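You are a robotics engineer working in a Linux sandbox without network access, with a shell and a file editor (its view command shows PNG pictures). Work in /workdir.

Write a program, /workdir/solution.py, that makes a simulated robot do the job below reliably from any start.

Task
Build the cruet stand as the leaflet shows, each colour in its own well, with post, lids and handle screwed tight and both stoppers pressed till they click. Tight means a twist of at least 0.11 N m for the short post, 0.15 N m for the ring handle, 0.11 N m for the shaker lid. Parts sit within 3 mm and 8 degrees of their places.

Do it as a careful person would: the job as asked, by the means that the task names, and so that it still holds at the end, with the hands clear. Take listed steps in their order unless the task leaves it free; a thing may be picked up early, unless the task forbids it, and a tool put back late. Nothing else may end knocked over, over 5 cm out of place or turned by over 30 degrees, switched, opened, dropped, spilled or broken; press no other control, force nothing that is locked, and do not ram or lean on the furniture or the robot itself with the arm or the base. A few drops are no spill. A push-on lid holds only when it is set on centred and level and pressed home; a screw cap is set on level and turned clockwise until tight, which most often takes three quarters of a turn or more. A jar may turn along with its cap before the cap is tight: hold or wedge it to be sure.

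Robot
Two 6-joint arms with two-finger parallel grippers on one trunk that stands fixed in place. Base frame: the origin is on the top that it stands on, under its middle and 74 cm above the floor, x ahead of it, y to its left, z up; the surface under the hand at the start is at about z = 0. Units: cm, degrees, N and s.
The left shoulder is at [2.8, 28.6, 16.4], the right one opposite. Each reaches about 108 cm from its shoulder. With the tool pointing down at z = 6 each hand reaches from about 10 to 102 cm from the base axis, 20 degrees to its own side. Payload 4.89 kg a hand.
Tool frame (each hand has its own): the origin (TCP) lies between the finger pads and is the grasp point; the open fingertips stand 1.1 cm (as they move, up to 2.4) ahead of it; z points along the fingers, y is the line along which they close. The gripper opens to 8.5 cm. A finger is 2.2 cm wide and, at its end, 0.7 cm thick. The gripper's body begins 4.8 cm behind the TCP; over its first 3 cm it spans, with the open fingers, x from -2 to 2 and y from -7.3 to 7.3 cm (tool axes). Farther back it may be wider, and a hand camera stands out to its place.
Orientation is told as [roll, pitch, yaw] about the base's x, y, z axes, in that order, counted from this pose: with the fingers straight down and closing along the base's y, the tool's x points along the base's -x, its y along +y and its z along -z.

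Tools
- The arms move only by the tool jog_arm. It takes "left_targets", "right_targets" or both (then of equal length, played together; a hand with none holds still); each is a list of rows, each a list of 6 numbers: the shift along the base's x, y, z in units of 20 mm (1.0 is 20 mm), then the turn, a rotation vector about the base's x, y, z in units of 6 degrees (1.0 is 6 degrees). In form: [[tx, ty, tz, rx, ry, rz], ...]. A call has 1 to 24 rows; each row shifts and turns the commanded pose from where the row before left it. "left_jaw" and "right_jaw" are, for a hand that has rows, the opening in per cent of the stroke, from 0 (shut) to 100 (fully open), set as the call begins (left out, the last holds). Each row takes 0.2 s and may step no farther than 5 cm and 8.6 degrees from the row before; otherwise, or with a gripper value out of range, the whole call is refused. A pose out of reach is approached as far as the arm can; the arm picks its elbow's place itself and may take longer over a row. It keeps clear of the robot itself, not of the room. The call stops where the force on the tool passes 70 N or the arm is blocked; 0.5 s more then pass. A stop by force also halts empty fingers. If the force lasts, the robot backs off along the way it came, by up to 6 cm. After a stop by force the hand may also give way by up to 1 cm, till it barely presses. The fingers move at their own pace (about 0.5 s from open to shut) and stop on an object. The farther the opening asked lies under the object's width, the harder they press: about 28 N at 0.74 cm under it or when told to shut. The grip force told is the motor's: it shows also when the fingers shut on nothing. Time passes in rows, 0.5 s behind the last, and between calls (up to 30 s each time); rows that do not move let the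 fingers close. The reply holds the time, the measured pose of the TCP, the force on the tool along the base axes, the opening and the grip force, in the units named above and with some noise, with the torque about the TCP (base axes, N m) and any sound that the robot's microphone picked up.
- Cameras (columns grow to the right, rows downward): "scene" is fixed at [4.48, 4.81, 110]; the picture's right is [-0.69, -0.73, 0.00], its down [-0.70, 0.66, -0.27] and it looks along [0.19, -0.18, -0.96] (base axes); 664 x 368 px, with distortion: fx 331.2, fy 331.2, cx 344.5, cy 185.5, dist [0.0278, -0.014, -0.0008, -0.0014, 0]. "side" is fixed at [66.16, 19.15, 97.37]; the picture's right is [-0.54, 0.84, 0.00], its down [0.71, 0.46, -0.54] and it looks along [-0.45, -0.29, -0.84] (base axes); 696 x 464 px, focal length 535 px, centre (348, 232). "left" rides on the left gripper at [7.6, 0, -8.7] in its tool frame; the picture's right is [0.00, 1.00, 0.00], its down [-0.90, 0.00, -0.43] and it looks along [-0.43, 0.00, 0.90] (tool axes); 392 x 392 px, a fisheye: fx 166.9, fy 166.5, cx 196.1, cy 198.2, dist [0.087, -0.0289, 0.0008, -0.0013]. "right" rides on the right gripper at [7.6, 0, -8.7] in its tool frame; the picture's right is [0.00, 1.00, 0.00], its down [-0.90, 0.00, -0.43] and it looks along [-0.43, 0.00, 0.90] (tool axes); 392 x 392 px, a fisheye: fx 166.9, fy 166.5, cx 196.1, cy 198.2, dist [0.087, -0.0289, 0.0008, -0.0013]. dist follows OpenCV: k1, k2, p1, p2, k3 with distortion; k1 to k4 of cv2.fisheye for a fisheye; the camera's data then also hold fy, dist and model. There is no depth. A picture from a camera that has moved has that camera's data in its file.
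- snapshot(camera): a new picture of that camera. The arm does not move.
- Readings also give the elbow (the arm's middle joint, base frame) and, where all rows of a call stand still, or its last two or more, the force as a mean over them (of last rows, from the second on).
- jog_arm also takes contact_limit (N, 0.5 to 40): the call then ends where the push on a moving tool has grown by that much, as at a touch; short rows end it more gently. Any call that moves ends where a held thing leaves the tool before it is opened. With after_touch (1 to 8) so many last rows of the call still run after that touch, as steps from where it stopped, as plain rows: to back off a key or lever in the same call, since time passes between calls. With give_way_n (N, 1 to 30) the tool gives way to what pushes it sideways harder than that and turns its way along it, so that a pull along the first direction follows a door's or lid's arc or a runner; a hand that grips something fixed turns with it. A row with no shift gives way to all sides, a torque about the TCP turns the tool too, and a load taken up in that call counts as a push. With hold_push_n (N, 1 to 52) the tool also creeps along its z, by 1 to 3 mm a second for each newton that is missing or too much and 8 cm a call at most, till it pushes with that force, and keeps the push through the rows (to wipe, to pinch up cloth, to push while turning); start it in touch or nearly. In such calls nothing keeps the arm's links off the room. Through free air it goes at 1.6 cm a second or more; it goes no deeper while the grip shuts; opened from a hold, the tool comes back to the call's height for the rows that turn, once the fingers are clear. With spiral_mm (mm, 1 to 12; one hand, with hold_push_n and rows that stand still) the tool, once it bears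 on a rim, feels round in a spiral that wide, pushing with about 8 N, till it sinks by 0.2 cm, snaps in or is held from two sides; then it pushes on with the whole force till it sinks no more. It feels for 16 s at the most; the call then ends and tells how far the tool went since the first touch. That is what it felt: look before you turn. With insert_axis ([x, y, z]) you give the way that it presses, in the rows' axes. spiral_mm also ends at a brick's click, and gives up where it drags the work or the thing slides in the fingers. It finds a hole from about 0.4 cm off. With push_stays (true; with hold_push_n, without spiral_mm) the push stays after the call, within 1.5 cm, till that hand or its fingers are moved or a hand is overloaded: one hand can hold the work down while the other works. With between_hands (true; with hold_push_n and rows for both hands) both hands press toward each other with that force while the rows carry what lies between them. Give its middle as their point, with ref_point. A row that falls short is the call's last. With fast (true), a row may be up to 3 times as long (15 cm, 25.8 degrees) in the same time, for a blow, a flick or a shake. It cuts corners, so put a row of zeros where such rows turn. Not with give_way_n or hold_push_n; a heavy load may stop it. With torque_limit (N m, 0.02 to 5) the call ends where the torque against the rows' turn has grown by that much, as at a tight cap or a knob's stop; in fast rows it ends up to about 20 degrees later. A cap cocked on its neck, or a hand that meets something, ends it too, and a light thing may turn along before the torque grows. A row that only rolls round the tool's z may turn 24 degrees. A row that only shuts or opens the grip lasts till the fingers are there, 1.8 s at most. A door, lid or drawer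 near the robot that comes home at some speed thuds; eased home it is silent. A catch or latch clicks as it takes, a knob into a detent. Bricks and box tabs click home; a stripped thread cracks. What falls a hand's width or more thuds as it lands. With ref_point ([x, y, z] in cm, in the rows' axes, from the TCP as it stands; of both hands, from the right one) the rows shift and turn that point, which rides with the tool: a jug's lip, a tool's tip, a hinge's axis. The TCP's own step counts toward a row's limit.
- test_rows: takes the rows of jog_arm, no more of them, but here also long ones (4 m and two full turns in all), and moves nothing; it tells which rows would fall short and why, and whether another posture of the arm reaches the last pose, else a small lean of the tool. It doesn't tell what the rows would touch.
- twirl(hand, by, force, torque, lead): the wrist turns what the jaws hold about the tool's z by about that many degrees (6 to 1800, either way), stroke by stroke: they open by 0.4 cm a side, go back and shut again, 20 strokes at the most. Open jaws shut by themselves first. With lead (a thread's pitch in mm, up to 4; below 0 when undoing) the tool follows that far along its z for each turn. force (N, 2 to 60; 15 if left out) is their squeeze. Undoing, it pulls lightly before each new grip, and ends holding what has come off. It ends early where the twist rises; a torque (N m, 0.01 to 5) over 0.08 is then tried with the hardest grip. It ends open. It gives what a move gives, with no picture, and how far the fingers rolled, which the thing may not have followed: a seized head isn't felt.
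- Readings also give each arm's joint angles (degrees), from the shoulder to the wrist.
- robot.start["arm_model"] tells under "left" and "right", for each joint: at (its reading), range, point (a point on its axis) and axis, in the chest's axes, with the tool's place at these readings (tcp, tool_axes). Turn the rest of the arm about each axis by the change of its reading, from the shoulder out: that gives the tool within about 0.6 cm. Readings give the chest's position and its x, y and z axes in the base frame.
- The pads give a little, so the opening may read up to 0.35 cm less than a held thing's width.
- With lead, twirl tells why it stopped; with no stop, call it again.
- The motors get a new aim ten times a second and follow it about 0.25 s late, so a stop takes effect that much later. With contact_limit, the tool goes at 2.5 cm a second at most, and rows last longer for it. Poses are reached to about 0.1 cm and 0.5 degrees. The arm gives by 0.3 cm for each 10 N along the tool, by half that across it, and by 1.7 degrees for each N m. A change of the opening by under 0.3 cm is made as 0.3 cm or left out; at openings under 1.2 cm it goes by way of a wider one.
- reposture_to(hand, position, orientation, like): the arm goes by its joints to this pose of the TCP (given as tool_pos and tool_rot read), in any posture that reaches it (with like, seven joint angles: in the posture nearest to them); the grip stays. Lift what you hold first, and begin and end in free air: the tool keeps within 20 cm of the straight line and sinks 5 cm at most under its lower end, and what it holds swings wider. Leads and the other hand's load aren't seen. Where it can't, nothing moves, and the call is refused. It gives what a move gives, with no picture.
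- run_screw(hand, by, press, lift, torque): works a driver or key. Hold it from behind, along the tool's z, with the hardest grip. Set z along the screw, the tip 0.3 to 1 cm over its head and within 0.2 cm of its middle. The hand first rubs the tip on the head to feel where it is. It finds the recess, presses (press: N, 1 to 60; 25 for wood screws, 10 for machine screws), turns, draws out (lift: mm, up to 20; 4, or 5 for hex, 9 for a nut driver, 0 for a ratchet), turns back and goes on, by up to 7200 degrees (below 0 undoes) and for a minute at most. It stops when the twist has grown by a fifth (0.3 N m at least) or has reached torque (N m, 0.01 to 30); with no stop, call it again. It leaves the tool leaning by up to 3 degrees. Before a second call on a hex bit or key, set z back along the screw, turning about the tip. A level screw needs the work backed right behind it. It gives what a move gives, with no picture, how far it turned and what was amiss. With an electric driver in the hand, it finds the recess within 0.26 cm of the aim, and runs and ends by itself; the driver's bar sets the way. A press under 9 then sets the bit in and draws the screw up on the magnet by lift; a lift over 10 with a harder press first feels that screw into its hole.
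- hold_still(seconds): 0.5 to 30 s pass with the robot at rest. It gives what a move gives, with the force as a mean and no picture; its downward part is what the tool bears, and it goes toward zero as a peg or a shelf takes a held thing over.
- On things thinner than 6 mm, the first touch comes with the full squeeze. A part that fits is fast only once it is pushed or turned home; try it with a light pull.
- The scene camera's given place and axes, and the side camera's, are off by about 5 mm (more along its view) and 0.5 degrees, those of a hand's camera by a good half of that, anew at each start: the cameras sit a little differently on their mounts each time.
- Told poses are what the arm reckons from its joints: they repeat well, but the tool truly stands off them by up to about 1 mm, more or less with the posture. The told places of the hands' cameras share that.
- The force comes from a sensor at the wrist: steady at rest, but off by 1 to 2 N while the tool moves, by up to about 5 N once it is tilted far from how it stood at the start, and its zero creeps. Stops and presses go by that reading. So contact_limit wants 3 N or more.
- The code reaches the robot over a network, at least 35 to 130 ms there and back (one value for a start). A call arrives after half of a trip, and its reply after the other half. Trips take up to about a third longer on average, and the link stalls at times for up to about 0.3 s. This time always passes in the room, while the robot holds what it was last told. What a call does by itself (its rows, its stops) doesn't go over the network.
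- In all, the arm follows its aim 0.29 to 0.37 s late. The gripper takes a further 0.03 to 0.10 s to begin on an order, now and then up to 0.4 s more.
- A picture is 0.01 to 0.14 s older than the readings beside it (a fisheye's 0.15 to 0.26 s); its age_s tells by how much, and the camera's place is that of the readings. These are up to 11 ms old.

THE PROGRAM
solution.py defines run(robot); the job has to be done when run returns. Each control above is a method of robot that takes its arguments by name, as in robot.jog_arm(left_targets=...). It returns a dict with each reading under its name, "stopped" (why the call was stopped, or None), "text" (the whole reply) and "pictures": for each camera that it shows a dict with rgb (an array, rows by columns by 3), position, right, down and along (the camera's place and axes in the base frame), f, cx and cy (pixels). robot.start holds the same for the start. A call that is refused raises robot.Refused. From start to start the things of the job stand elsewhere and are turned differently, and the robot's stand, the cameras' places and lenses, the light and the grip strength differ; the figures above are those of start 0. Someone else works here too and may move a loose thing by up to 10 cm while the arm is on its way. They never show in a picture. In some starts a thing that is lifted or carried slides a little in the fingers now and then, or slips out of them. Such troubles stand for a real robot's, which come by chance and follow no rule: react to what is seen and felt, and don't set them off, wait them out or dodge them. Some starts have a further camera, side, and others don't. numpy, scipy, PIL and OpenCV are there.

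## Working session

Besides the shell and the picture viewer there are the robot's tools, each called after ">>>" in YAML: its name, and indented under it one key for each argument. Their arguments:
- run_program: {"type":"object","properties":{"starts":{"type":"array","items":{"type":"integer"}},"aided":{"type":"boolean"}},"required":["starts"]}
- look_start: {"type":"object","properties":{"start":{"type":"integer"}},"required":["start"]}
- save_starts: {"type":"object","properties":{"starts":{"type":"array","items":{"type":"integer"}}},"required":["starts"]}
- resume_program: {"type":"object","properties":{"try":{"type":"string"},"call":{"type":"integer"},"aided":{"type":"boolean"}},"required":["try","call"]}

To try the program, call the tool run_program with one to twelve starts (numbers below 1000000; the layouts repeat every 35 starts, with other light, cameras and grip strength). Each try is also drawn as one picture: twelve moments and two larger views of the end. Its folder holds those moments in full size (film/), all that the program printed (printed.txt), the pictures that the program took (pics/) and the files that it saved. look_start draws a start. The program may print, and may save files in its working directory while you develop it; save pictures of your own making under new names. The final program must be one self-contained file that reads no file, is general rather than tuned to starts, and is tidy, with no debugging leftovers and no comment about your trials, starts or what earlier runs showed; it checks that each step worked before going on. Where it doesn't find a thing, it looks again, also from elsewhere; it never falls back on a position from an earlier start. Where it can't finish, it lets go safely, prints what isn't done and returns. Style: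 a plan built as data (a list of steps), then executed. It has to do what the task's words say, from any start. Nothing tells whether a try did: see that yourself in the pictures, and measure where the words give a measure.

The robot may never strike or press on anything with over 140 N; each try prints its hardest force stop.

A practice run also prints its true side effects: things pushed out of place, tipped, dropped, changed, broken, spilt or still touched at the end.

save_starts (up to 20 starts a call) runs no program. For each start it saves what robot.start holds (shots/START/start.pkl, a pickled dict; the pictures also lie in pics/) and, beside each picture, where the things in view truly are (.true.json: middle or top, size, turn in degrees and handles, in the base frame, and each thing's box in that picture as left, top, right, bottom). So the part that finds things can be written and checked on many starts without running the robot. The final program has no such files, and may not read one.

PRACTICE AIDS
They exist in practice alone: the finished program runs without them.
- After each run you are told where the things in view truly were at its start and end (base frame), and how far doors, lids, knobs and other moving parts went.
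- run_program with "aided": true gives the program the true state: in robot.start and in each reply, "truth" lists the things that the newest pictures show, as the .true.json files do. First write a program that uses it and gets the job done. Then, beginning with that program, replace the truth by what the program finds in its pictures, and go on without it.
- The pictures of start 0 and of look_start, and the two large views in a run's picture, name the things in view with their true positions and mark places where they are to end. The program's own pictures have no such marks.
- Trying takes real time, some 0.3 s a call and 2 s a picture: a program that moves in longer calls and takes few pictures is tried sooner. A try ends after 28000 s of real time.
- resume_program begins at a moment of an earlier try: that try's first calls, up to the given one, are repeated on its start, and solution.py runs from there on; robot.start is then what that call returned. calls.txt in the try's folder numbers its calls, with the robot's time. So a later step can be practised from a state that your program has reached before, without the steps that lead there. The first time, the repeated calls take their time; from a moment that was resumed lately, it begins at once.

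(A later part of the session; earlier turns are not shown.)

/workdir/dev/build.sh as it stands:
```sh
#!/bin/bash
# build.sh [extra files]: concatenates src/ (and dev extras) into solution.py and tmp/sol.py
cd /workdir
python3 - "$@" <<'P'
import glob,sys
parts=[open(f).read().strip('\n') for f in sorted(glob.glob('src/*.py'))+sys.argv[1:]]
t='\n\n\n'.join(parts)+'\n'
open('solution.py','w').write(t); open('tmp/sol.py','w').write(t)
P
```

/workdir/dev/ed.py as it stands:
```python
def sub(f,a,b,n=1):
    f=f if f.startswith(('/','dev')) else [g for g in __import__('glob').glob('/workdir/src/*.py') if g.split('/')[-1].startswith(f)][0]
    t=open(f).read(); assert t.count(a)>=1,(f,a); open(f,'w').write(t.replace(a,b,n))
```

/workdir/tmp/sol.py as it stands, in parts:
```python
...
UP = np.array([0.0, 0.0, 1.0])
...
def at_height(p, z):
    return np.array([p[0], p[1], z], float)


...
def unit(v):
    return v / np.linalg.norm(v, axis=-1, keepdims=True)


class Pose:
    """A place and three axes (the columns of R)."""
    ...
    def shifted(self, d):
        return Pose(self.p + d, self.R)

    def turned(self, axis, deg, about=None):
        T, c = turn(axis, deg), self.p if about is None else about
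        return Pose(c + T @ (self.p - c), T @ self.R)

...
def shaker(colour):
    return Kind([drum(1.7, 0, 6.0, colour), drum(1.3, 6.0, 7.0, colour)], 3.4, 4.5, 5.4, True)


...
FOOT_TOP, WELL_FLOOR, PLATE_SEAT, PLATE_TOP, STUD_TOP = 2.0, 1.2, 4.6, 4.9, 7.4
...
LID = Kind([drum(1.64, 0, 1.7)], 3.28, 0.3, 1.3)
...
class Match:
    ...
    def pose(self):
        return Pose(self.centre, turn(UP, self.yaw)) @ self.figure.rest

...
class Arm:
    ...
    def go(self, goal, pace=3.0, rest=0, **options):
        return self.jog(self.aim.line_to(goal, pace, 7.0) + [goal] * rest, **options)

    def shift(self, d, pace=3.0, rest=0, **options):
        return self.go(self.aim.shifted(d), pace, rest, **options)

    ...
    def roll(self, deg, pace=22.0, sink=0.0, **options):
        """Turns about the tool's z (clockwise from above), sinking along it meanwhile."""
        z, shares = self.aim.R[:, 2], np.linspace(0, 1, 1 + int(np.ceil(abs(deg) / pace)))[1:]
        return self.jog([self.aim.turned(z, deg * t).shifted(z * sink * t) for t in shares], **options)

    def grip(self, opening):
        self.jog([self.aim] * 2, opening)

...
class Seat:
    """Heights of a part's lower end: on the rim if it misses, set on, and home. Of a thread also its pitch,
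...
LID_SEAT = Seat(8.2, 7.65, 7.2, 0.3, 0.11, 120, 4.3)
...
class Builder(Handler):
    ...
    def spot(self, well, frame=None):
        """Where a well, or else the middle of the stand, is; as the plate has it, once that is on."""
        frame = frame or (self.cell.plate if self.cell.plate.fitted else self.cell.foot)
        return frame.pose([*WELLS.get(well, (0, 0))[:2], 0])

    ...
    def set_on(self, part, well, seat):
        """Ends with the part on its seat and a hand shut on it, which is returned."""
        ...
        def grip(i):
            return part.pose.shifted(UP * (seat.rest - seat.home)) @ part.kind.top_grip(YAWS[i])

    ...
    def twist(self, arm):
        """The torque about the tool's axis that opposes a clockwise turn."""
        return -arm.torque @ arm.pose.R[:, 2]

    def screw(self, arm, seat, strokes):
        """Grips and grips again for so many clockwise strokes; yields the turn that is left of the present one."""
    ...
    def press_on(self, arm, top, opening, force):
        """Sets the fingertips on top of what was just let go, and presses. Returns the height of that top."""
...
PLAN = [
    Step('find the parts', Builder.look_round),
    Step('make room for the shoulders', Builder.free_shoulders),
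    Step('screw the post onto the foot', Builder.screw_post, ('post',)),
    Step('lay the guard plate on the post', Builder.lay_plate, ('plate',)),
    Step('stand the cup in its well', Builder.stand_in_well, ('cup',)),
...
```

```bash
cd /workdir && sed -n 1,6p runs/036_start0/calls.txt | cut -c1-300; sed -n 155,200p runs/036_start0/trace.txt | cut -c1-150 | head -24;  grep -n "hardest" runs/036_start0/trace.txt | head -2; sed -n 228,275p runs/036_start0/trace.txt | cut -c1-190| sed 's/go<shift<touch<probe<//' | grep -v "go<settle\|go<shift<feel\|go<shift<settle"
```

```text
1 1.2 s jog_arm
2 2.0 s jog_arm
3 2.1 s test_rows
4 4.5 s jog_arm
5 5.5 s jog_arm
6 5.5 s snapshot
872 1033 go<shift<feel_in<stand_in_well r [34.23, -12.63, 12.83] [0.0, -0.1, 31.2] w5.0 F[0.5, 0.9, -2.6] T[-0.13, 0.06, 0.01]
874 1035 go<settle<probe<feel_in<stand_in_well r [34.16, -12.57, 12.59] [0.0, -0.1, 31.2] w5.0 F[0.0, 0.6, -2.1] T[-0.1, -0.02, 0.02]
876 1038 go<shift<touch<probe<feel_in r [34.16, -12.66, 10.19] [0.0, -0.1, 31.2] w5.0 F[-0.6, 0.0, -1.7] T[0.01, -0.11, 0.05]
878 1038 go<shift<feel_in<stand_in_well r [34.13, -12.69, 12.79] [0.0, -0.1, 31.2] w5.0 F[0.0, 0.3, -2.3] T[-0.03, -0.02, 0.0]
880 1040 go<settle<probe<feel_in<stand_in_well r [34.05, -12.76, 12.51] [0.0, -0.1, 31.2] w5.0 F[-0.4, -0.1, -2.0] T[0.02, -0.08, 0.02]
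882 1043 go<shift<touch<probe<feel_in r [34.1, -12.74, 10.1] [0.0, -0.1, 31.2] w5.0 F[-0.5, 0.4, -1.3] T[-0.05, -0.09, 0.0]
884 1044 go<shift<feel_in<stand_in_well r [34.07, -12.77, 12.86] [0.0, -0.1, 31.2] w5.0 F[0.2, 0.3, -2.2] T[-0.02, 0.01, 0.0]
886 1045 go<settle<probe<feel_in<stand_in_well r [34.15, -12.85, 12.46] [0.0, -0.1, 31.2] w5.0 F[-0.1, 0.6, -1.9] T[-0.1, -0.02, 0.01]
888 1048 go<shift<touch<probe<feel_in r [34.16, -12.82, 10.07] [0.0, -0.1, 31.2] w5.0 F[-0.7, 0.1, -2.0] T[-0.01, -0.12, 0.03]
890 1049 go<shift<feel_in<stand_in_well r [34.12, -12.82, 12.78] [0.0, -0.1, 31.2] w5.0 F[0.1, 0.0, -2.3] T[0.01, -0.02, 0.01]
892 1050 go<settle<probe<feel_in<stand_in_well r [34.28, -12.82, 12.41] [0.0, -0.1, 31.2] w5.0 F[-0.7, 1.4, -2.0] T[-0.2, -0.11, 0.04]
894 1053 go<shift<touch<probe<feel_in r [34.26, -12.9, 10.01] [0.0, -0.1, 31.2] w5.0 F[-0.4, -0.1, -1.5] T[0.04, -0.07, 0.02]
896 1054 go<shift<feel_in<stand_in_well r [34.26, -12.84, 12.78] [0.0, -0.1, 31.2] w5.0 F[-0.2, 0.5, -2.0] T[-0.07, -0.06, 0.01]
898 1055 go<settle<probe<feel_in<stand_in_well r [34.5, -12.74, 12.41] [0.0, -0.1, 31.2] w5.0 F[-0.6, 0.6, -1.6] T[-0.1, -0.13, 0.01]
900 1058 go<shift<touch<probe<feel_in r [34.5, -12.72, 9.98] [0.0, -0.1, 31.2] w5.0 F[-0.1, 0.2, -1.8] T[-0.03, -0.04, 0.03]
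902 1059 go<shift<feel_in<stand_in_well r [34.43, -12.75, 12.76] [0.0, -0.1, 31.2] w5.0 F[0.0, 0.3, -2.6] T[-0.05, -0.02, -0.01]
904 1061 go<settle<probe<feel_in<stand_in_well r [34.44, -12.55, 12.31] [0.0, -0.1, 31.2] w5.0 F[-0.5, 0.4, -1.3] T[-0.08, -0.1, 0.0]
906 1064 go<shift<touch<probe<feel_in r [34.44, -12.56, 9.92] [0.0, -0.1, 31.2] w5.0 F[0.1, 0.0, -1.6] T[0.0, -0.01, 0.02]
908 1064 go<shift<feel_in<stand_in_well r [34.38, -12.62, 12.83] [0.0, -0.1, 31.2] w5.0 F[-0.3, 0.1, -2.0] T[-0.03, -0.07, 0.04]
910 1066 go<settle<probe<feel_in<stand_in_well r [34.31, -12.5, 12.28] [0.0, -0.1, 31.2] w5.0 F[0.3, -0.1, -0.9] T[-0.05, -0.04, 0.02]
912 1069 go<shift<touch<probe<feel_in r [34.32, -12.52, 9.94] [-0.3, -0.2, 31.1] w5.0 F[2.0, -2.8, -0.4] T[-0.21, -0.09, 0.0]
914 1070 go<shift<feel_in<stand_in_well r [34.3, -12.49, 12.68] [0.1, 0.0, 31.2] w5.0 F[-0.2, 0.6, -1.8] T[-0.07, -0.05, 0.0]
916 1071 go<settle<probe<feel_in<stand_in_well r [34.14, -12.49, 12.28] [-0.1, -0.1, 31.2] w5.0 F[0.6, -0.3, -1.1] T[-0.12, -0.05, 0.02]
918 1072 go<shift<touch<probe<feel_in r [34.16, -12.55, 12.13] [-0.4, -0.1, 31.1] w5.0 F[1.7, -2.3, -1.5] T[-0.22, -0.1, 0.0] TOUCH
1020 1142 feel_in r [34.44, -13.08, 11.79] [0.0, -0.1, 31.2] w5.0 F[-0.5, 1.0, -0.1] T[-0.09, -0.15, 0.03] TOUCH
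1026 1147 feel_in r [34.54, -12.87, 11.72] [0.2, -0.1, 31.2] w5.0 F[-1.2, 1.0, -0.3] T[0.11, -0.05, 0.03] TOUCH
1028 1148 grip<recover l [34.97, 45.89, 50.41] [0.0, -0.2, 35.2] w8.53 F[0.0, -0.2, -0.1] T[0.01, 0.0, -0.03]
1029 1149 go<rise<recover l [34.97, 45.89, 50.41] [0.0, -0.2, 35.2] w8.53 F[-0.1, -0.2, -0.2] T[0.0, -0.01, -0.02]
1030 1150 go<rise<recover r [34.56, -12.89, 25.56] [0.0, -0.1, 31.2] w5.0 F[-0.4, 0.5, -2.3] T[-0.09, -0.1, 0.02]
1032 1151 go<rise<carry<put_down<recover r [34.56, -12.89, 25.54] [0.0, -0.1, 31.2] w5.0 F[-0.6, 0.7, -2.5] T[-0.1, -0.1, 0.03]
1035 1154 follow<travel<carry<put_down<recover r [44.03, -23.97, 22.52] [-0.1, -0.2, 15.0] w5.0 F[-0.3, 0.8, -1.9] T[-0.14, -0.06, 0.01]
1037 1155 rest<g<shoot<g<check r [44.02, -23.96, 22.53] [0.0, -0.2, 15.0] w5.0 F[-0.1, 0.7, -1.9] T[-0.12, -0.04, 0.02]
1039 snap right g
# inhand vinegar err[0.03 0.04 0.08] tilt1 dyaw11
#   match stopper 1 q0.82 s1.00 [-0.54  0.2 ]
1040 1160 go<descend<put_down<recover r [44.06, -23.98, 9.56] [0.0, -0.2, 15.0] w5.0 F[-0.5, 0.6, -1.9] T[-0.08, -0.1, 0.01]
1042 1164 go<shift<touch<put_down<recover r [44.1, -23.98, 7.64] [0.0, -0.3, 15.0] w5.0 F[-1.1, 0.2, 0.4] T[-0.02, -0.2, 0.01] TOUCH
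1044 1165 grip<let_go<put_down<recover r [43.96, -23.99, 7.62] [0.0, -0.3, 15.0] w6.28 F[-0.8, 0.4, 0.1] T[-0.06, -0.15, 0.02]
1045 1166 go<shift<put_down<recover r [43.97, -23.98, 10.13] [0.0, -0.3, 15.0] w6.33 F[-0.8, 0.1, -1.1] T[-0.02, -0.16, 0.0]
1046 1167 go<rise<put_down<recover r [43.99, -23.97, 15.31] [-0.1, -0.4, 15.0] w6.33 F[-0.6, 0.1, -0.4] T[-0.02, -0.1, 0.01]
1047 1168 rest<g<shoot<g<check r [44.0, -23.97, 15.29] [0.0, -0.3, 15.0] w6.33 F[-0.4, 0.2, -0.4] T[-0.04, -0.07, 0.01]
1048 snap right g
# check True vinegar err[-0.08  0.    0.  ] tilt0 dyaw11
1050 1173 follow<travel<reach<take_from_above<fetch r [43.94, -23.93, 15.24] [-0.1, 0.1, -45.1] w6.33 F[-0.3, 0.2, 0.2] T[-0.05, -0.08, 0.02]
1051 1174 rest<g<shoot<g<check r [43.94, -23.93, 15.24] [-0.1, 0.1, -45.1] w6.33 F[-0.3, 0.2, 0.1] T[-0.05, -0.06, 0.01]
1052 snap right g
# check True vinegar err[ 0.   -0.07  0.  ] tilt0 dyaw11
1053 1175 go<descend<reach<take_from_above<fetch r [44.02, -24.02, 15.15] [-0.1, 0.1, -45.1] w6.28 F[-0.7, -0.1, -0.5] T[0.02, -0.12, 0.04]
1054 1176 rest<g<shoot<g<check r [44.01, -24.01, 15.16] [-0.1, 0.1, -45.1] w6.28 F[-0.6, 0.2, -0.3] T[-0.02, -0.1, 0.03]
1055 snap right g
# check True vinegar err[-0.08  0.    0.  ] tilt0 dyaw11
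1056 1177 go<descend<reach<take_from_above<fetch r [43.96, -23.95, 14.79] [-0.2, 0.1, -45.1] w6.28 F[-0.1, -0.2, 0.1] T[0.03, -0.03, 0.0]
1057 1180 go<descend<reach<take_from_above<fetch r [43.96, -23.98, 7.63] [-0.2, 0.1, -45.1] w6.28 F[-0.5, 0.0, 0.0] T[-0.02, -0.1, 0.02]
1058 1182 grip<take_from_above<fetch<bring<stand_in_well r [43.94, -23.99, 7.64] [-0.2, 0.1, -45.1] w4.88 F[-0.1, 0.8, -0.3] T[-0.14, -0.01, 0.02]
1059 1183 grip<take_from_above<fetch<bring<stand_in_well r [43.94, -23.99, 7.64] [-0.2, 0.1, -45.1] w5.96 F[0.0, 0.8, -0.4] T[-0.14, -0.01, 0.04]
1060 1184 roll<take_from_above<fetch<bring<stand_in_well r [43.95, -23.99, 7.62] [0.0, 0.1, 45.2] w5.96 F[-1.1, -0.1, 0.2] T[0.01, -0.17, 0.03]
1061 1186 grip<close_on<take_from_above<fetch<bring r [43.93, -23.99, 7.64] [0.0, 0.1, 45.2] w4.92 F[-0.7, 0.1, 0.0] T[-0.01, -0.11, 0.03]
1062 1188 go<rise<carry<bring<stand_in_well r [43.94, -24.0, 22.6] [0.0, 0.1, 45.2] w4.92 F[-0.4, 0.0, -2.8] T[0.0, -0.08, 0.0]
1065 1190 follow<travel<carry<bring<stand_in_well r [34.2, -12.76, 22.55] [0.0, 0.0, 30.5] w4.92 F[0.1, 0.3, -2.1] T[-0.06, -0.01, 0.04]
1067 1191 rest<g<shoot<g<measure_stand r [34.21, -12.76, 22.55] [0.0, 0.0, 30.5] w4.92 F[0.2, 0.3, -2.1] T[-0.06, 0.01, 0.05]
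1069 snap right g
# inhand vinegar err[ 0.   -0.06  0.03] tilt0 dyaw12
# rim 1 [-0.    0.04  0.  ] dyaw 0.9 close 81
#   match stopper 1 q0.00 s0.00 [-1.63 -1.05]
#   match stopper 1 q0.00 s0.00 [-0.65 -0.14]
# stand foot err[-0.11  0.08  0.  ] tilt0 dyaw0 plate err[-0.11 -0.02 -0.  ] tilt0 dyaw0
1070 1192 go<descend<gauge<feel_in<stand_in_well r [34.01, -12.12, 22.57] [0.0, 0.0, 30.5] w4.92 F[-0.8, 0.1, -1.8] T[-0.03, -0.14, 0.02]
1072 1196 go<descend<gauge<feel_in<stand_in_well r [34.02, -12.12, 14.01] [0.0, 0.0, 30.5] w4.92 F[-0.3, 0.5, -1.8] T[-0.08, -0.08, 0.02]
```

```bash
cd /workdir && cat > solution.py <<'E'
import numpy as np
def run(robot):
    last=np.r_[robot.start['right_tool_pos'],robot.start['right_tool_rot']]
    def j(tag,rows,**k):
        nonlocal last
        rows=np.array(rows,float)
        robot.jog_arm(right_targets=(rows/[2,2,2,6,6,6]).tolist(),**k)
        r=robot.jog_arm(right_targets=[[0]*6]*4)
        p=np.r_[r['right_tool_pos'],r['right_tool_rot']]
        print(tag,'asked',rows.sum(0).round(3).tolist(),'got',(p-last).round(2).tolist(),'at',p.tolist()); last=p
    j('z',[[-3,0,-3,0,0,0]]*4)
    for i in range(3): j('a',[[0,0,-.13,0,0,0]]*12)
    for i in range(3): j('b',[[0,0,1.56,0,0,0]])
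    for i in range(3): j('c',[[0,0,-.13,0,0,0]]*12,contact_limit=6)
    for i in range(3): j('d',[[0.04,0.04,0.04,0,0,0.2]])
    for i in range(3): j('e',[[0.04,0.04,0.04,0,0,0.2]]*10)
    for i in range(3): j('f',[[0.16,-0.14,0.26,0,0,0.7]])
    for i in range(3): j('g',[[0.16,-0.14,0.26,0,0,0.7]],contact_limit=6)
    for i in range(3): j('h',[[0,0,-2.35/12,0,0,0]]*12,contact_limit=6)
E
```

```text
(no output)
```

>>> run_program:
  starts: [0]

```text
start 0: the program ran to its end; ended at 81 s after 50 calls; force stops 0; side effects: none; picture: runs/037_start0/film.png
truly, at the start (base frame, cm): cruet stand foot middle [32.1, -7.8, 1.6], turned -88.0 degrees; guard plate middle [33.3, -38.1, 0.9], turned 91.0 degrees; oil cruet middle [26.3, -52.3, 5.9], turned -41.0 degrees; vinegar cruet middle [18.0, 11.3, 5.9], turned -11.0 degrees; salt shaker middle [43.6, -21.8, 3.5], turned 21.0 degrees; pepper shaker middle [49.0, 5.9, 3.5], turned -46.0 degrees; toothpick cup middle [11.5, -24.4, 3.1], turned -57.0 degrees; short post middle [19.1, -9.9, 0.9], turned -156.0 degrees; ring handle middle [34.3, 7.9, 0.6], turned 60.0 degrees; shaker lid middle [42.2, -6.1, 0.9], turned 79.0 degrees; shaker lid middle [42.7, 1.4, 0.9], turned -152.0 degrees; cruet stopper middle [47.8, -6.2, 1.3], turned -176.0 degrees; cruet stopper middle [18.7, 2.6, 1.3], turned 33.0 degrees; leaflet middle [64.4, -3.1, 13.3], turned -87.0 degrees; parts block middle [43.0, 18.5, 1.2], turned -90.0 degrees
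truly, at the end (base frame, cm): cruet stand foot middle [32.1, -7.8, 1.6], turned -88.0 degrees; guard plate middle [33.3, -38.1, 0.9], turned 91.0 degrees; oil cruet middle [26.3, -52.3, 5.9], turned -41.0 degrees; vinegar cruet middle [18.0, 11.3, 5.9], turned -11.0 degrees; salt shaker middle [43.6, -21.8, 3.5], turned 21.0 degrees; pepper shaker middle [49.0, 5.9, 3.5], turned -46.0 degrees; toothpick cup middle [11.5, -24.4, 3.1], turned -57.0 degrees; short post middle [19.1, -9.9, 0.9], turned -156.0 degrees; ring handle middle [34.3, 7.9, 0.6], turned 60.0 degrees; shaker lid middle [42.2, -6.1, 0.9], turned 79.0 degrees; shaker lid middle [42.7, 1.4, 0.9], turned -152.0 degrees; cruet stopper middle [47.8, -6.2, 1.3], turned -176.0 degrees; cruet stopper middle [18.7, 2.6, 1.3], turned 33.0 degrees; leaflet middle [64.4, -3.1, 13.3], turned -87.0 degrees; parts block middle [43.0, 18.5, 1.2], turned -90.0 degrees
.02, 1.52, 0.0, 0.0, 0.0] at [42.66, -31.6, 19.67, 0.0, 0.0, 0.0]
b asked [0.0, 0.0, 1.56, 0.0, 0.0, 0.0] got [0.0, 0.03, 1.59, 0.0, 0.0, 0.0] at [42.66, -31.57, 21.26, 0.0, 0.0, 0.0]
b asked [0.0, 0.0, 1.56, 0.0, 0.0, 0.0] got [-0.02, -0.02, 1.53, 0.0, 0.0, 0.0] at [42.64, -31.59, 22.79, 0.0, 0.0, 0.0]
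c asked [0.0, 0.0, -1.56, 0.0, 0.0, 0.0] got [0.04, 0.0, -1.54, 0.0, 0.0, 0.0] at [42.68, -31.59, 21.25, 0.0, 0.0, 0.0]
c asked [0.0, 0.0, -1.56, 0.0, 0.0, 0.0] got [-0.04, 0.05, -1.52, 0.0, 0.0, 0.0] at [42.64, -31.54, 19.73, 0.0, 0.0, 0.0]
c asked [0.0, 0.0, -1.56, 0.0, 0.0, 0.0] got [0.05, 0.0, -1.65, 0.0, 0.0, 0.0] at [42.69, -31.54, 18.08, 0.0, 0.0, 0.0]
d asked [0.04, 0.04, 0.04, 0.0, 0.0, 0.2] got [0.0, -0.02, 0.11, 0.0, 0.0, 0.0] at [42.69, -31.56, 18.19, 0.0, 0.0, 0.0]
d asked [0.04, 0.04, 0.04, 0.0, 0.0, 0.2] got [0.04, 0.1, -0.02, 0.0, 0.0, 0.5] at [42.73, -31.46, 18.17, 0.0, 0.0, 0.5]
d asked [0.04, 0.04, 0.04, 0.0, 0.0, 0.2] got [0.01, -0.02, 0.07, 0.0, 0.0, 0.0] at [42.74, -31.48, 18.24, 0.0, 0.0, 0.5]
e asked [0.4, 0.4, 0.4, 0.0, 0.0, 2.0] got [0.39, 0.41, 0.39, 0.0, 0.0, 2.0] at [43.13, -31.07, 18.63, 0.0, 0.0, 2.5]
e asked [0.4, 0.4, 0.4, 0.0, 0.0, 2.0] got [0.39, 0.44, 0.42, 0.0, 0.1, 2.1] at [43.52, -30.63, 19.05, 0.0, 0.1, 4.6]
e asked [0.4, 0.4, 0.4, 0.0, 0.0, 2.0] got [0.37, 0.37, 0.36, -0.1, 0.0, 1.9] at [43.89, -30.26, 19.41, -0.1, 0.1, 6.5]
f asked [0.16, -0.14, 0.26, 0.0, 0.0, 0.7] got [0.2, -0.13, 0.31, 0.0, 0.0, 0.8] at [44.09, -30.39, 19.72, -0.1, 0.1, 7.3]
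f asked [0.16, -0.14, 0.26, 0.0, 0.0, 0.7] got [0.19, -0.13, 0.26, 0.0, 0.0, 0.7] at [44.28, -30.52, 19.98, -0.1, 0.1, 8.0]
f asked [0.16, -0.14, 0.26, 0.0, 0.0, 0.7] got [0.15, -0.16, 0.22, 0.0, 0.0, 0.7] at [44.43, -30.68, 20.2, -0.1, 0.1, 8.7]
g asked [0.16, -0.14, 0.26, 0.0, 0.0, 0.7] got [0.16, -0.15, 0.3, 0.0, 0.0, 0.7] at [44.59, -30.83, 20.5, -0.1, 0.1, 9.4]
g asked [0.16, -0.14, 0.26, 0.0, 0.0, 0.7] got [0.19, -0.15, 0.25, 0.0, 0.0, 0.7] at [44.78, -30.98, 20.75, -0.1, 0.1, 10.1]
g asked [0.16, -0.14, 0.26, 0.0, 0.0, 0.7] got [0.12, -0.15, 0.18, 0.0, 0.0, 0.5] at [44.9, -31.13, 20.93, -0.1, 0.1, 10.6]
h asked [0.0, 0.0, -2.35, 0.0, 0.0, 0.0] got [0.06, 0.07, -2.31, 0.0, 0.0, 0.0] at [44.96, -31.06, 18.62, -0.1, 0.1, 10.6]
h asked [0.0, 0.0, -2.35, 0.0, 0.0, 0.0] got [-0.03, -0.05, -2.41, 0.0, 0.0, 0.0] at [44.93, -31.11, 16.21, -0.1, 0.1, 10.6]
h asked [0.0, 0.0, -2.35, 0.0, 0.0, 0.0] got [0.01, -0.01, -2.37, 0.0, 0.0, 0.0] at [44.94, -31.12, 13.84, -0.1, 0.1, 10.6]
```

```bash
cd /workdir && grep -E "screw_tight|AIMOFF" runs/032_start0/trace.txt | cut -c1-175 | sed 's/screw_tight<screw_on<screw_post//' | sed -n 1,50p; grep -n "force stops\|76 N" runs/036_start0/*.txt | head -3; grep -n "stopped" runs/036_start0/trace.txt | cut -c1-250
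```

```text
195 259 go<shift<screw<screw_tight<g r [32.0, -7.78, 5.37] [-0.1, 0.0, 107.1] w1.76 F[-1.0, -0.5, 2.6] T[-0.04, -0.03, 0.0] 
196 263 roll<screw_tight<g<screw_on<screw_post r [32.0, -7.76, 5.33] [-0.1, 0.0, -12.7] w1.76 F[-0.6, 0.0, 2.3] T[-0.07, 0.05, 0.06] 
197 264 go<shift<screw<screw_tight<g r [32.0, -7.76, 5.33] [-0.1, 0.0, -12.7] w1.76 F[0.0, 0.7, -0.4] T[-0.09, 0.01, 0.04] 
198 265 grip<screw<screw_tight<g<screw_on r [32.0, -7.76, 5.33] [-0.1, 0.0, -12.7] w2.81 F[0.1, 0.6, -0.4] T[-0.08, -0.01, 0.04] 
199 267 roll<screw<screw_tight<g<screw_on r [32.0, -7.74, 5.32] [0.1, -0.1, 107.3] w2.81 F[-0.7, 0.3, -0.3] T[-0.03, -0.09, 0.02] 
200 268 go<settle<screw<screw_tight<g r [31.99, -7.74, 5.32] [0.1, -0.1, 107.1] w2.81 F[-0.6, 0.4, -0.3] T[-0.05, -0.1, 0.01] 
201 269 settle<screw<screw_tight<g<screw_on r [32.0, -7.83, 5.32] [-0.2, 0.3, 107.1] w2.81 F[-0.1, -0.3, 0.2] T[0.02, 0.0, 0.01] 
202 271 settle<screw<screw_tight<g<screw_on r [31.99, -7.78, 5.32] [0.1, -0.2, 107.1] w2.81 F[-0.1, 0.6, -0.1] T[-0.08, -0.02, 0.03] 
203 272 grip<screw<screw_tight<g<screw_on r [31.97, -7.8, 5.33] [0.1, -0.1, 107.1] w1.76 F[-1.4, -0.2, 0.2] T[-0.13, -0.03, 0.01] 
204 273 go<shift<screw<screw_tight<g r [31.97, -7.8, 5.33] [0.1, -0.1, 107.1] w1.76 F[-1.2, 0.0, 2.3] T[-0.15, 0.0, 0.01] 
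205 277 roll<screw_tight<g<screw_on<screw_post r [31.96, -7.78, 5.29] [0.0, 0.2, -13.1] w1.76 F[-1.3, -0.3, 3.1] T[-0.07, -0.05, 0.04] 
206 278 go<shift<screw<screw_tight<g r [31.96, -7.78, 5.29] [0.0, 0.2, -13.1] w1.76 F[-0.6, -0.1, 0.3] T[-0.01, -0.07, 0.0] 
207 279 grip<screw<screw_tight<g<screw_on r [31.96, -7.78, 5.29] [0.0, 0.2, -13.1] w2.81 F[-0.5, 0.4, 0.1] T[-0.05, -0.08, 0.02] 
208 281 roll<screw<screw_tight<g<screw_on r [31.97, -7.77, 5.29] [0.2, 0.0, 107.2] w2.81 F[-0.4, 0.5, -0.8] T[-0.06, -0.08, 0.03] 
209 282 go<settle<screw<screw_tight<g r [31.96, -7.77, 5.29] [-0.3, -0.2, 107.1] w2.81 F[-0.4, 0.2, -0.7] T[-0.02, -0.1, 0.03] 
210 283 settle<screw<screw_tight<g<screw_on r [32.11, -7.77, 5.27] [-0.3, -0.2, 107.1] w2.81 F[-0.3, 0.4, -0.4] T[-0.05, -0.05, 0.03] 
211 284 settle<screw<screw_tight<g<screw_on r [31.97, -7.76, 5.27] [0.2, 0.0, 107.1] w2.81 F[-0.2, 0.4, 0.1] T[-0.07, -0.05, 0.03] 
212 286 settle<screw<screw_tight<g<screw_on r [31.96, -7.76, 5.27] [-0.1, 0.5, 107.0] w2.81 F[-0.5, 0.9, 0.3] T[-0.13, -0.1, 0.03] 
213 287 grip<screw<screw_tight<g<screw_on r [31.99, -7.81, 5.27] [0.0, 0.5, 107.1] w1.76 F[-0.5, 0.5, 0.4] T[-0.06, -0.04, 0.01] 
214 288 go<shift<screw<screw_tight<g r [31.99, -7.81, 5.27] [0.0, 0.5, 107.0] w1.76 F[-1.1, 0.0, 3.0] T[-0.07, -0.04, -0.01] 
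215 291 roll<screw_tight<g<screw_on<screw_post r [31.95, -7.75, 5.23] [-0.6, -0.1, -12.8] w1.76 F[-2.8, 2.5, 2.9] T[0.07, 0.16, 0.02] 
216 292 go<shift<screw<screw_tight<g r [31.95, -7.76, 5.23] [-0.6, -0.1, -12.8] w1.76 F[-2.4, 2.8, -0.1] T[0.09, 0.1, 0.03] 
217 294 grip<screw<screw_tight<g<screw_on r [32.03, -7.81, 5.24] [-0.8, -0.6, -12.8] w2.81 F[0.3, 0.3, -0.9] T[-0.06, 0.02, 0.01] 
218 295 roll<screw<screw_tight<g<screw_on r [32.02, -7.8, 5.23] [0.0, 1.2, 107.2] w2.81 F[0.1, 0.5, -0.8] T[-0.07, -0.01, 0.02] 
219 297 go<settle<screw<screw_tight<g r [31.96, -7.75, 5.22] [0.0, -0.1, 107.1] w2.81 F[-0.6, 0.2, -1.1] T[-0.04, -0.12, 0.02] 
220 298 settle<screw<screw_tight<g<screw_on r [32.03, -7.82, 5.23] [0.0, -0.1, 107.1] w2.81 F[-0.6, 0.0, -0.4] T[-0.01, -0.1, 0.03] 
221 299 settle<screw<screw_tight<g<screw_on r [32.03, -7.82, 5.32] [0.0, -0.1, 107.1] w2.81 F[-0.4, -0.1, -0.4] T[-0.01, -0.06, 0.03] 
222 300 settle<screw<screw_tight<g<screw_on r [31.93, -7.75, 5.24] [-0.3, 0.3, 107.1] w2.81 F[-0.1, -0.5, -0.2] T[0.08, -0.03, 0.02] 
223 302 settle<screw<screw_tight<g<screw_on r [32.05, -7.83, 5.22] [0.0, -0.1, 107.1] w2.81 F[0.0, -0.2, -0.5] T[0.05, -0.01, 0.02] 
224 303 grip<screw<screw_tight<g<screw_on r [32.03, -7.84, 5.23] [0.0, -0.1, 107.1] w1.76 F[-0.8, -0.5, -0.2] T[-0.02, 0.01, 0.02] 
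225 304 go<shift<screw<screw_tight<g r [32.04, -7.84, 5.23] [0.0, -0.1, 107.0] w1.76 F[-1.6, -1.2, 5.0] T[-0.03, 0.04, 0.02] 
226 307 roll<screw_tight<g<screw_on<screw_post r [32.0, -7.79, 5.19] [0.0, 0.0, -12.8] w1.76 F[-1.4, -0.4, 2.4] T[-0.06, -0.02, 0.04] 
227 308 go<shift<screw<screw_tight<g r [32.0, -7.79, 5.19] [0.0, 0.0, -12.8] w1.76 F[-1.4, -0.2, 2.4] T[-0.07, -0.02, 0.03] 
228 309 grip<screw<screw_tight<g<screw_on r [32.0, -7.77, 5.13] [0.0, 0.0, -12.8] w2.81 F[-0.2, 0.1, -0.4] T[-0.02, -0.03, 0.01] 
229 311 roll<screw<screw_tight<g<screw_on r [32.0, -7.76, 5.12] [0.2, -0.1, 107.4] w2.81 F[0.1, 0.2, 0.0] T[-0.03, 0.01, 0.03] 
230 312 go<settle<screw<screw_tight<g r [32.05, -7.83, 5.22] [-0.5, 0.1, 106.8] w2.81 F[-0.1, 0.5, 0.4] T[-0.09, -0.02, 0.02] 
231 314 settle<screw<screw_tight<g<screw_on r [31.99, -7.74, 5.21] [0.1, -0.1, 107.3] w2.81 F[0.3, 0.0, -0.5] T[-0.02, 0.02, 0.02] 
232 315 settle<screw<screw_tight<g<screw_on r [31.99, -7.74, 5.21] [-0.1, 0.3, 106.8] w2.81 F[-0.1, 0.3, -0.8] T[-0.05, -0.04, 0.0] 
233 316 grip<screw<screw_tight<g<screw_on r [31.96, -7.75, 5.22] [-0.1, 0.3, 106.8] w1.76 F[-1.0, -0.3, -0.2] T[-0.06, 0.03, 0.01] 
234 317 go<shift<screw<screw_tight<g r [31.97, -7.75, 5.22] [-0.1, 0.3, 106.8] w1.76 F[-1.4, -0.7, 4.9] T[-0.11, 0.09, 0.01] 
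235 321 roll<screw_tight<g<screw_on<screw_post r [32.01, -7.78, 5.18] [-0.2, -0.4, -12.8] w1.76 F[-2.1, -1.4, 4.7] T[0.0, -0.06, 0.04] 
236 321 go<shift<screw<screw_tight<g r [32.01, -7.78, 5.18] [-0.2, -0.4, -12.9] w1.76 F[-0.7, -0.5, -0.5] T[0.06, -0.1, 0.03] 
237 323 grip<screw<screw_tight<g<screw_on r [32.01, -7.78, 5.18] [-0.2, -0.4, -12.9] w2.81 F[-0.5, -0.3, -0.5] T[0.04, -0.08, 0.01] 
238 324 roll<screw<screw_tight<g<screw_on r [32.0, -7.79, 5.16] [-0.4, 0.2, 107.4] w2.81 F[-0.1, -0.1, -0.3] T[-0.02, 0.0, 0.03] 
239 326 go<settle<screw<screw_tight<g r [32.01, -7.78, 5.16] [-0.3, 0.3, 107.2] w2.81 F[-0.1, 0.3, -0.3] T[-0.05, -0.01, 0.03] 
240 327 grip<screw<screw_tight<g<screw_on r [31.99, -7.78, 5.16] [0.0, -0.1, 107.2] w1.76 F[-0.7, 0.2, -0.3] T[-0.05, -0.11, 0.03] 
241 328 go<shift<screw<screw_tight<g r [31.99, -7.78, 5.16] [0.0, -0.1, 107.2] w1.76 F[-1.1, -0.3, 2.3] T[-0.06, -0.08, 0.02] 
242 332 roll<screw_tight<g<screw_on<screw_post r [32.02, -7.79, 5.12] [0.0, -0.1, -13.1] w1.76 F[-1.8, 0.1, 2.2] T[-0.07, -0.14, 0.04] 
243 332 go<shift<screw<screw_tight<g r [32.02, -7.79, 5.12] [0.0, -0.1, -13.1] w1.76 F[-0.6, 0.7, -0.3] T[-0.08, -0.11, 0.02] 
244 334 grip<screw<screw_tight<g<screw_on r [32.02, -7.79, 5.12] [0.0, -0.1, -13.1] w2.81 F[-0.9, 0.6, -0.5] T[-0.07, -0.14, 0.03] 
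86:793 942 roll<screw_lid r [28.56, -4.33, 11.3] [-0.4, -0.3, 22.8] w1.0 F[-0.5, 0.4, 3.8] T[-0.03, -0.02, 0.03] ['stopped in row 2 (right hand): the held thing left the tool; the comma']
88:795 945 roll<screw_lid r [28.53, -4.42, 11.3] [-0.4, -0.7, 18.0] w0.92 F[-1.1, 1.0, 5.8] T[0.0, 0.07, 0.01] ['stopped in row 2 (right hand): the held thing left the tool; the comma']
95:802 954 go<shift<screw_lid r [28.28, -4.49, 12.31] [0.1, -0.1, -13.3] w1.4 F[-0.3, 0.2, -0.6] T[-0.03, -0.02, 0.01] ['stopped in row 5 (right hand): the held thing left the tool; the comma']
107:814 972 go<shift<press_on<screw_lid r [28.4, -4.34, 11.31] [0.0, -0.1, 107.1] w1.08 F[0.1, 0.2, 3.4] T[-0.04, 0.02, 0.02] ['stopped in row 1 (right hand): the held thing left the tool; the comma']
```

```bash
cd /workdir && sed -n 58,117p runs/036_start0/trace.txt | cut -c1-200 | sed 's/<screw_lid//; s/stopped in row//'; grep -n "the hardest" runs/036_start0/*.txt | head -1; sed -n 280,358p runs/036_start0/trace.txt | grep -v "go<settle\|go<shift<feel\|go<shift<settle"| cut -c1-150 | sed 's/go<shift<touch<probe<//' | tail -16
```

```text
765 904 grip<screw r [28.27, -4.51, 9.85] [-0.2, -0.2, 106.5] w3.28 F[-0.5, -0.1, -0.4] T[0.0, -0.06, 0.01]
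766 905 go<shift<screw r [28.28, -4.5, 9.84] [-0.2, -0.2, 106.5] w3.28 F[-1.6, -1.0, 4.5] T[-0.01, -0.07, 0.01]
767 909 roll r [28.29, -4.52, 9.79] [-0.4, -0.2, -13.4] w3.28 F[-0.7, -1.7, 4.6] T[-0.03, 0.01, 0.08]
768 909 go<shift<screw r [28.3, -4.53, 9.79] [-0.3, -0.2, -13.5] w3.28 F[-0.5, -0.8, 2.1] T[0.02, 0.0, 0.03]
769 911 grip r [28.22, -4.45, 9.68] [-0.3, -0.2, -13.5] w4.28 F[0.2, 0.1, -1.0] T[-0.01, 0.02, 0.04]
770 915 go r [28.25, -4.52, 12.77] [0.0, -0.3, 106.9] w4.28 F[-0.2, 0.1, -0.1] T[-0.01, -0.05, 0.03]
771 916 go<press_on r [28.24, -4.51, 12.51] [0.0, -0.3, 106.8] w4.28 F[0.3, 0.2, -0.3] T[-0.04, 0.02, 0.02]
772 917 grip<press_on r [28.24, -4.5, 12.5] [0.0, -0.3, 106.8] w1.4 F[0.4, 0.2, -0.2] T[-0.04, 0.03, 0.02]
773 919 go<shift<touch<press_on r [28.28, -4.47, 11.3] [0.0, -0.3, 106.8] w1.4 F[-0.2, -0.4, 0.4] T[0.06, -0.04, 0.03] TOUCH
774 920 go<shift<press_on r [28.31, -4.44, 11.28] [0.0, -0.3, 106.8] w1.4 F[-1.2, -1.4, 7.6] T[-0.02, 0.03, 0.03]
775 922 go<shift<press_on r [28.33, -4.43, 11.27] [0.1, -0.3, 106.8] w1.4 F[-1.5, -2.2, 15.4] T[-0.04, 0.19, 0.03]
776 923 go<shift<press_on r [28.33, -4.43, 11.26] [0.1, -0.4, 106.8] w1.4 F[-2.0, -2.1, 23.1] T[-0.08, 0.22, 0.03]
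777 924 go<shift<press_on r [28.35, -4.4, 11.27] [0.1, -0.4, 106.8] w1.4 F[-2.6, -2.8, 28.3] T[-0.13, 0.29, 0.03]
778 925 go<shift<press_on r [28.36, -4.4, 11.26] [0.1, -0.4, 106.8] w1.44 F[-2.9, -2.7, 35.4] T[-0.14, 0.35, 0.03]
779 926 go<shift<press_on r [28.4, -4.38, 11.25] [0.2, -0.5, 106.8] w1.48 F[-3.9, -3.5, 43.0] T[-0.23, 0.46, 0.05]
780 927 roll r [28.39, -4.36, 11.24] [0.2, -0.2, 101.1] w1.48 F[-3.6, -3.3, 43.3] T[-0.2, 0.49, 0.11]
781 928 roll r [28.41, -4.36, 11.24] [0.2, -0.1, 95.1] w1.48 F[-3.5, -3.1, 42.4] T[-0.21, 0.47, 0.09]
782 929 roll r [28.4, -4.34, 11.23] [0.1, -0.2, 89.2] w1.48 F[-4.2, -4.1, 43.6] T[-0.19, 0.35, 0.11]
783 930 roll r [28.39, -4.37, 11.24] [0.1, -0.5, 83.1] w1.44 F[-2.8, -5.5, 43.3] T[-0.17, 0.4, 0.16]
784 932 roll r [28.38, -4.41, 11.26] [0.0, -0.5, 76.8] w1.16 F[-4.9, -4.1, 44.0] T[-0.23, 0.16, 0.06]
785 933 roll r [28.41, -4.37, 11.26] [0.0, -0.2, 71.1] w1.12 F[-5.3, -5.0, 42.9] T[-0.23, 0.21, 0.14]
786 934 roll r [28.38, -4.38, 11.26] [-0.1, -0.3, 65.1] w1.12 F[-4.5, -3.9, 42.5] T[-0.14, 0.16, 0.27]
787 935 roll r [28.37, -4.38, 11.26] [-0.2, -0.4, 59.0] w1.08 F[-2.7, -4.3, 42.8] T[-0.35, 0.11, 0.19]
788 936 roll r [28.37, -4.38, 11.26] [-0.4, -0.4, 52.9] w1.04 F[-2.9, -5.2, 42.9] T[-0.21, 0.11, 0.16]
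789 937 roll r [28.39, -4.39, 11.25] [-0.3, -0.4, 47.1] w1.04 F[-2.6, -4.9, 42.6] T[-0.27, 0.07, 0.13]
790 938 roll r [28.4, -4.38, 11.25] [-0.4, -0.4, 40.9] w1.08 F[-2.5, -5.4, 42.6] T[-0.25, 0.08, 0.17]
791 939 roll r [28.41, -4.35, 11.25] [-0.5, -0.4, 35.3] w1.12 F[-3.0, -4.8, 42.7] T[-0.33, 0.05, 0.12]
792 940 roll r [28.49, -4.38, 11.26] [-0.2, -0.6, 29.1] w1.12 F[-1.3, -4.4, 43.2] T[-0.44, 0.09, 0.14]
793 942 roll r [28.56, -4.33, 11.3] [-0.4, -0.3, 22.8] w1.0 F[-0.5, 0.4, 3.8] T[-0.03, -0.02, 0.03] [' 2 (right hand): the held thing left the tool; the comma']
794 943 roll r [28.55, -4.33, 11.04] [0.2, -0.8, 22.7] w2.92 F[0.4, -2.2, 42.4] T[-0.18, -0.01, 0.02]
795 945 roll r [28.53, -4.42, 11.3] [-0.4, -0.7, 18.0] w0.92 F[-1.1, 1.0, 5.8] T[0.0, 0.07, 0.01] [' 2 (right hand): the held thing left the tool; the comma']
796 946 roll r [28.55, -4.39, 11.2] [0.2, -0.4, 16.8] w1.76 F[0.1, -3.6, 47.6] T[-0.26, 0.15, 0.01]
797 948 roll r [28.53, -4.41, 11.23] [-0.1, -0.7, 11.0] w1.36 F[0.0, -4.7, 47.6] T[-0.36, -0.05, 0.07]
798 949 roll r [28.57, -4.46, 11.22] [-0.2, -0.6, 5.4] w1.36 F[1.7, -6.3, 48.8] T[-0.53, 0.09, 0.16]
799 950 roll r [28.61, -4.52, 11.21] [-0.1, -0.7, -0.9] w1.32 F[1.9, -7.0, 49.1] T[-0.58, 0.04, 0.16]
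800 951 roll r [28.66, -4.52, 11.21] [-0.2, -0.6, -6.8] w1.36 F[0.9, -8.3, 49.5] T[-0.64, 0.12, 0.16]
801 953 roll r [28.66, -4.52, 11.24] [0.3, -0.7, -13.1] w1.2 F[2.4, -7.9, 50.2] T[-0.23, 0.21, 0.12]
802 954 go<shift r [28.28, -4.49, 12.31] [0.1, -0.1, -13.3] w1.4 F[-0.3, 0.2, -0.6] T[-0.03, -0.02, 0.01] [' 5 (right hand): the held thing left the tool; the comma']
803 955 go<shift r [28.25, -4.49, 12.47] [0.0, -0.1, -13.3] w1.4 F[-0.2, 0.0, -0.5] T[0.0, -0.04, 0.02]
804 959 go r [28.23, -4.49, 12.64] [-0.1, 0.0, 106.8] w1.4 F[-0.1, -0.1, 0.0] T[0.0, -0.04, 0.02]
805 960 go<press_on r [28.23, -4.48, 12.41] [-0.1, 0.0, 106.9] w1.4 F[0.3, 1.1, -1.0] T[-0.15, 0.03, 0.02]
806 961 grip<press_on r [28.22, -4.49, 12.41] [-0.1, 0.0, 106.9] w1.4 F[0.2, 0.7, -0.7] T[-0.1, 0.0, 0.02]
807 963 go<shift<touch<press_on r [28.27, -4.46, 11.3] [-0.1, 0.0, 106.9] w1.4 F[0.0, 0.5, 0.7] T[-0.08, -0.01, 0.02] TOUCH
808 964 go<shift<press_on r [28.32, -4.42, 11.29] [-0.2, 0.0, 106.9] w1.4 F[-0.7, -0.3, 7.7] T[-0.08, 0.0, 0.01]
809 966 go<shift<press_on r [28.32, -4.44, 11.27] [-0.3, -0.1, 106.9] w1.4 F[-1.3, -0.4, 15.4] T[-0.1, -0.06, 0.03]
810 967 go<shift<press_on r [28.33, -4.41, 11.26] [-0.3, -0.1, 106.9] w1.44 F[-2.3, -1.2, 23.1] T[-0.14, 0.01, 0.03]
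811 968 go<shift<press_on r [28.37, -4.37, 11.25] [-0.3, -0.1, 106.9] w1.48 F[-3.0, -2.2, 28.3] T[-0.17, 0.1, 0.03]
812 970 go<shift<press_on r [28.41, -4.34, 11.25] [0.0, -0.1, 107.0] w1.36 F[-4.5, -4.1, 37.2] T[-0.18, 0.19, 0.05]
813 971 go<shift<press_on r [28.4, -4.35, 11.25] [-0.2, -0.1, 107.0] w1.36 F[-4.0, -3.7, 40.7] T[-0.16, 0.18, 0.05]
814 972 go<shift<press_on r [28.4, -4.34, 11.31] [0.0, -0.1, 107.1] w1.08 F[0.1, 0.2, 3.4] T[-0.04, 0.02, 0.02] [' 1 (right hand): the held thing left the tool; the comma']
815 973 go<shift<press_on r [28.41, -4.33, 11.26] [-0.4, -0.3, 107.1] w1.12 F[-2.5, -2.1, 47.5] T[-0.17, 0.26, 0.01]
816 974 roll r [28.42, -4.35, 11.26] [-0.5, -0.5, 101.4] w1.12 F[-3.2, -2.7, 48.2] T[-0.13, 0.18, 0.12]
817 975 roll r [28.43, -4.32, 11.26] [-0.3, -0.3, 95.6] w1.12 F[-2.7, -3.0, 47.9] T[-0.13, 0.1, 0.25]
818 976 roll r [28.44, -4.35, 11.26] [-0.4, -0.6, 89.4] w1.12 F[-3.2, -2.6, 47.9] T[-0.12, 0.16, 0.13]
819 977 roll r [28.45, -4.29, 11.24] [-0.4, -0.3, 83.3] w1.12 F[-2.6, -4.9, 50.3] T[-0.16, 0.21, 0.15]
820 978 roll r [28.48, -4.32, 11.24] [-0.3, -0.5, 77.3] w1.12 F[-3.4, -3.0, 50.0] T[-0.19, 0.31, 0.14]
821 979 roll r [28.42, -4.33, 11.24] [-0.4, -0.5, 71.3] w1.16 F[-1.7, -3.5, 49.4] T[-0.16, 0.14, 0.18]
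822 980 roll r [28.46, -4.32, 11.25] [-0.4, -0.5, 65.3] w1.12 F[-3.4, -2.8, 49.4] T[-0.11, 0.12, 0.18]
823 982 go<shift r [28.23, -4.43, 12.42] [-0.2, 0.1, 64.7] w1.36 F[0.2, -0.4, -0.6] T[0.06, 0.02, 0.02]
824 984 go<rise r [28.24, -4.44, 15.87] [-0.3, 0.0, 64.7] w1.36 F[0.3, 0.5, -1.2] T[-0.07, 0.03, -0.02]
1146 1259 feel_in r [34.25, -12.43, 11.87] [-0.8, 0.1, 30.5] w4.88 F[1.0, -1.8, -1.7] T[-0.23, -0.07, 0.02] TOUCH
1154 1265 feel_in r [34.04, -12.52, 10.57] [-0.5, -0.2, 30.0] w4.88 F[1.1, -2.7, -0.5] T[-0.3, -0.22, 0.04]
1160 1269 feel_in r [34.31, -12.59, 9.52] [-0.1, -0.2, 30.0] w4.88 F[-0.7, 0.1, -0.3] T[-0.04, -0.1, 0.03] TOUCH
1166 1272 feel_in r [34.44, -12.62, 9.52] [-0.1, -0.2, 30.0] w4.88 F[-0.3, -0.2, 0.1] T[0.01, -0.03, 0.01] TOUCH
1172 1276 feel_in r [34.32, -12.56, 9.51] [-0.1, -0.2, 30.0] w4.88 F[-0.9, 0.1, 0.4] T[-0.03, -0.12, 0.03] TOUCH
1180 1281 feel_in r [34.24, -12.54, 9.52] [-0.3, -0.3, 30.0] w4.88 F[0.3, -1.1, -0.4] T[-0.07, -0.16, 0.03] TOUCH
1188 1286 feel_in r [34.16, -12.65, 9.52] [-0.2, -0.3, 30.0] w4.88 F[0.4, 0.3, -0.2] T[-0.05, -0.14, 0.05] TOUCH
1196 1290 feel_in r [34.18, -12.72, 9.51] [-0.1, -0.2, 30.0] w4.88 F[-0.4, 0.2, -0.2] T[-0.02, -0.06, 0.04] TOUCH
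1202 1294 feel_in r [34.3, -12.71, 9.51] [-0.1, -0.2, 30.0] w4.88 F[-0.6, 0.6, -0.5] T[-0.12, -0.09, 0.02] TOUCH
1210 1298 feel_in r [34.49, -12.62, 9.56] [0.1, 0.2, 30.0] w4.88 F[-0.8, 0.1, -0.3] T[-0.05, -0.06, 0.03] TOUCH
1216 1302 feel_in r [34.46, -12.5, 9.56] [-0.1, 0.1, 30.1] w4.88 F[-0.7, 0.2, -0.2] T[-0.11, -0.08, 0.03] TOUCH
1222 1306 feel_in r [34.32, -12.46, 9.55] [-0.2, 0.1, 30.1] w4.88 F[-0.2, -0.9, 0.0] T[-0.08, -0.07, 0.02] TOUCH
1230 1310 feel_in r [34.26, -12.44, 10.06] [-0.3, 0.1, 30.1] w4.88 F[-0.1, -1.2, 0.2] T[-0.11, -0.22, 0.01] TOUCH
1236 1314 feel_in r [34.31, -12.65, 9.56] [-0.1, 0.1, 30.1] w4.88 F[-0.6, 0.2, -0.5] T[-0.04, -0.11, 0.03] TOUCH
1238 1316 grip<stand_in_well r [34.31, -12.65, 9.56] [-0.1, 0.1, 30.1] w5.96 F[-0.7, 0.2, -0.9] T[-0.04, -0.11, 0.03]
1239 1317 go<rise<stand_in_well r [34.24, -12.67, 16.34] [-0.1, 0.0, 30.1] w5.96 F[0.0, 0.8, -0.4] T[-0.13, -0.02, 0.02]
```

```bash
cd /workdir && python3 - <<'P'
import sys; sys.path.insert(0,'dev')
from ed import sub
sub('50','''            self.aim = self.pose if why else way[-1]
''','''            self.aim = self.pose if why or 'contact_limit' in options else way[-1]
''')
sub('85','''while not seat.rest - 0.35 < height < 0.45 * seat.rim + 0.55 * seat.rest:''','''while not seat.rest - 0.25 < height < 0.45 * seat.rim + 0.55 * seat.rest:''')
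sub('85','''HOLE = Seat(PLATE_TOP, 3.2, 3.2)''','''HOLE = Seat(PLATE_TOP, 3.2, 3.2)''')
P
cat > dev/x_lid.py <<'E'
def lid_test(B,lid,shaker):
    P=B.cell.robot; seat=LID_SEAT
    def rel():
        T=P.r.snapshot(camera=arm.side)['truth']; s=[t for t in T if t['name']=='pepper shaker']; f=[t for t in T if 'foot' in t['name']]
        if not s: T=P.r.snapshot(camera='scene')['truth']; s=[t for t in T if t['name']=='pepper shaker']
        if not s: return None
        s=s[0]; l=min([t for t in T if t['name']=='shaker lid'],key=lambda t:np.linalg.norm(np.array(t['centre'])-s['centre']))
        return 'rel %d shaker %d z %.1f foot %s'%((s['yaw']-l['yaw'])%360,s['yaw'],l['centre'][2],f and (f[0]['centre'][:2],f[0]['yaw']))
    arm=B.set_on(lid,shaker.name,seat); start=arm.aim; print('set',rel())
    for left in B.screw(arm,seat,5):
        arm.roll(left,12,seat.pitch*left/360); print('stroke',rel(),arm.force,arm.torque[2])
    arm.grip(seat.opening)
    def press(opening,force,deg):
        arm.go(start.shifted(UP*2.6).turned(UP,-120*(deg<0))); idle=B.twist(arm)
        B.press_on(arm,seat.rest+LID.height,opening,force); out=[]
        for k in range(3):
            arm.roll(deg/3,6); out.append('%.2f w%.1f F%s'%(B.twist(arm)-idle,arm.width,arm.force))
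        arm.shift(UP*3,pace=.6); print('press',opening,force,deg,rel(),*out)
    def wedge(down,side):
        arm.grip(seat.opening); arm.go(start.shifted(UP*2.6)); arm.go(start.shifted(-UP*.4),rest=1); arm.grip(0); idle=B.twist(arm); f0=arm.force.copy(); out=[]
        d=unit(at_height(B.spot(None)-arm.pose.p,0))
        arm.shift(-UP*.03*down,.15)
        for k in range(8):
            if -(arm.force-f0)@d>side-1: break
            arm.shift(d*.1,rest=1)
        for j in range(3):
            arm.roll(40,6); out.append('%.2f F%s'%(B.twist(arm)-idle,arm.force-f0))
        arm.go(Pose(start.p-UP*.4,arm.aim.R)); arm.grip(seat.opening); print('wedge',down,side,k,rel(),*out)
    for f,a in [(wedge,(12,0)),(wedge,(12,4)),(wedge,(12,7)),(wedge,(20,7)),(press,(0,55,-90)),(press,(0,25,120)),(press,(0,35,120)),(press,(0,45,120)),(press,(0,55,120)),(press,(1.4,45,120)),(press,(0,55,-90)),(press,(1.4,30,120)),(press,(1.4,38,120))]:
        try: f(*a)
        except Trouble as e: print(a,e)
PLAN[7].action=lid_test
E
dev/build.sh dev/harness.py dev/x_lid.py; echo '{"watch":0,"resume":["032_start0",7],"stop":8}' > tmp/cfg.json
```

```text
(no output)
```

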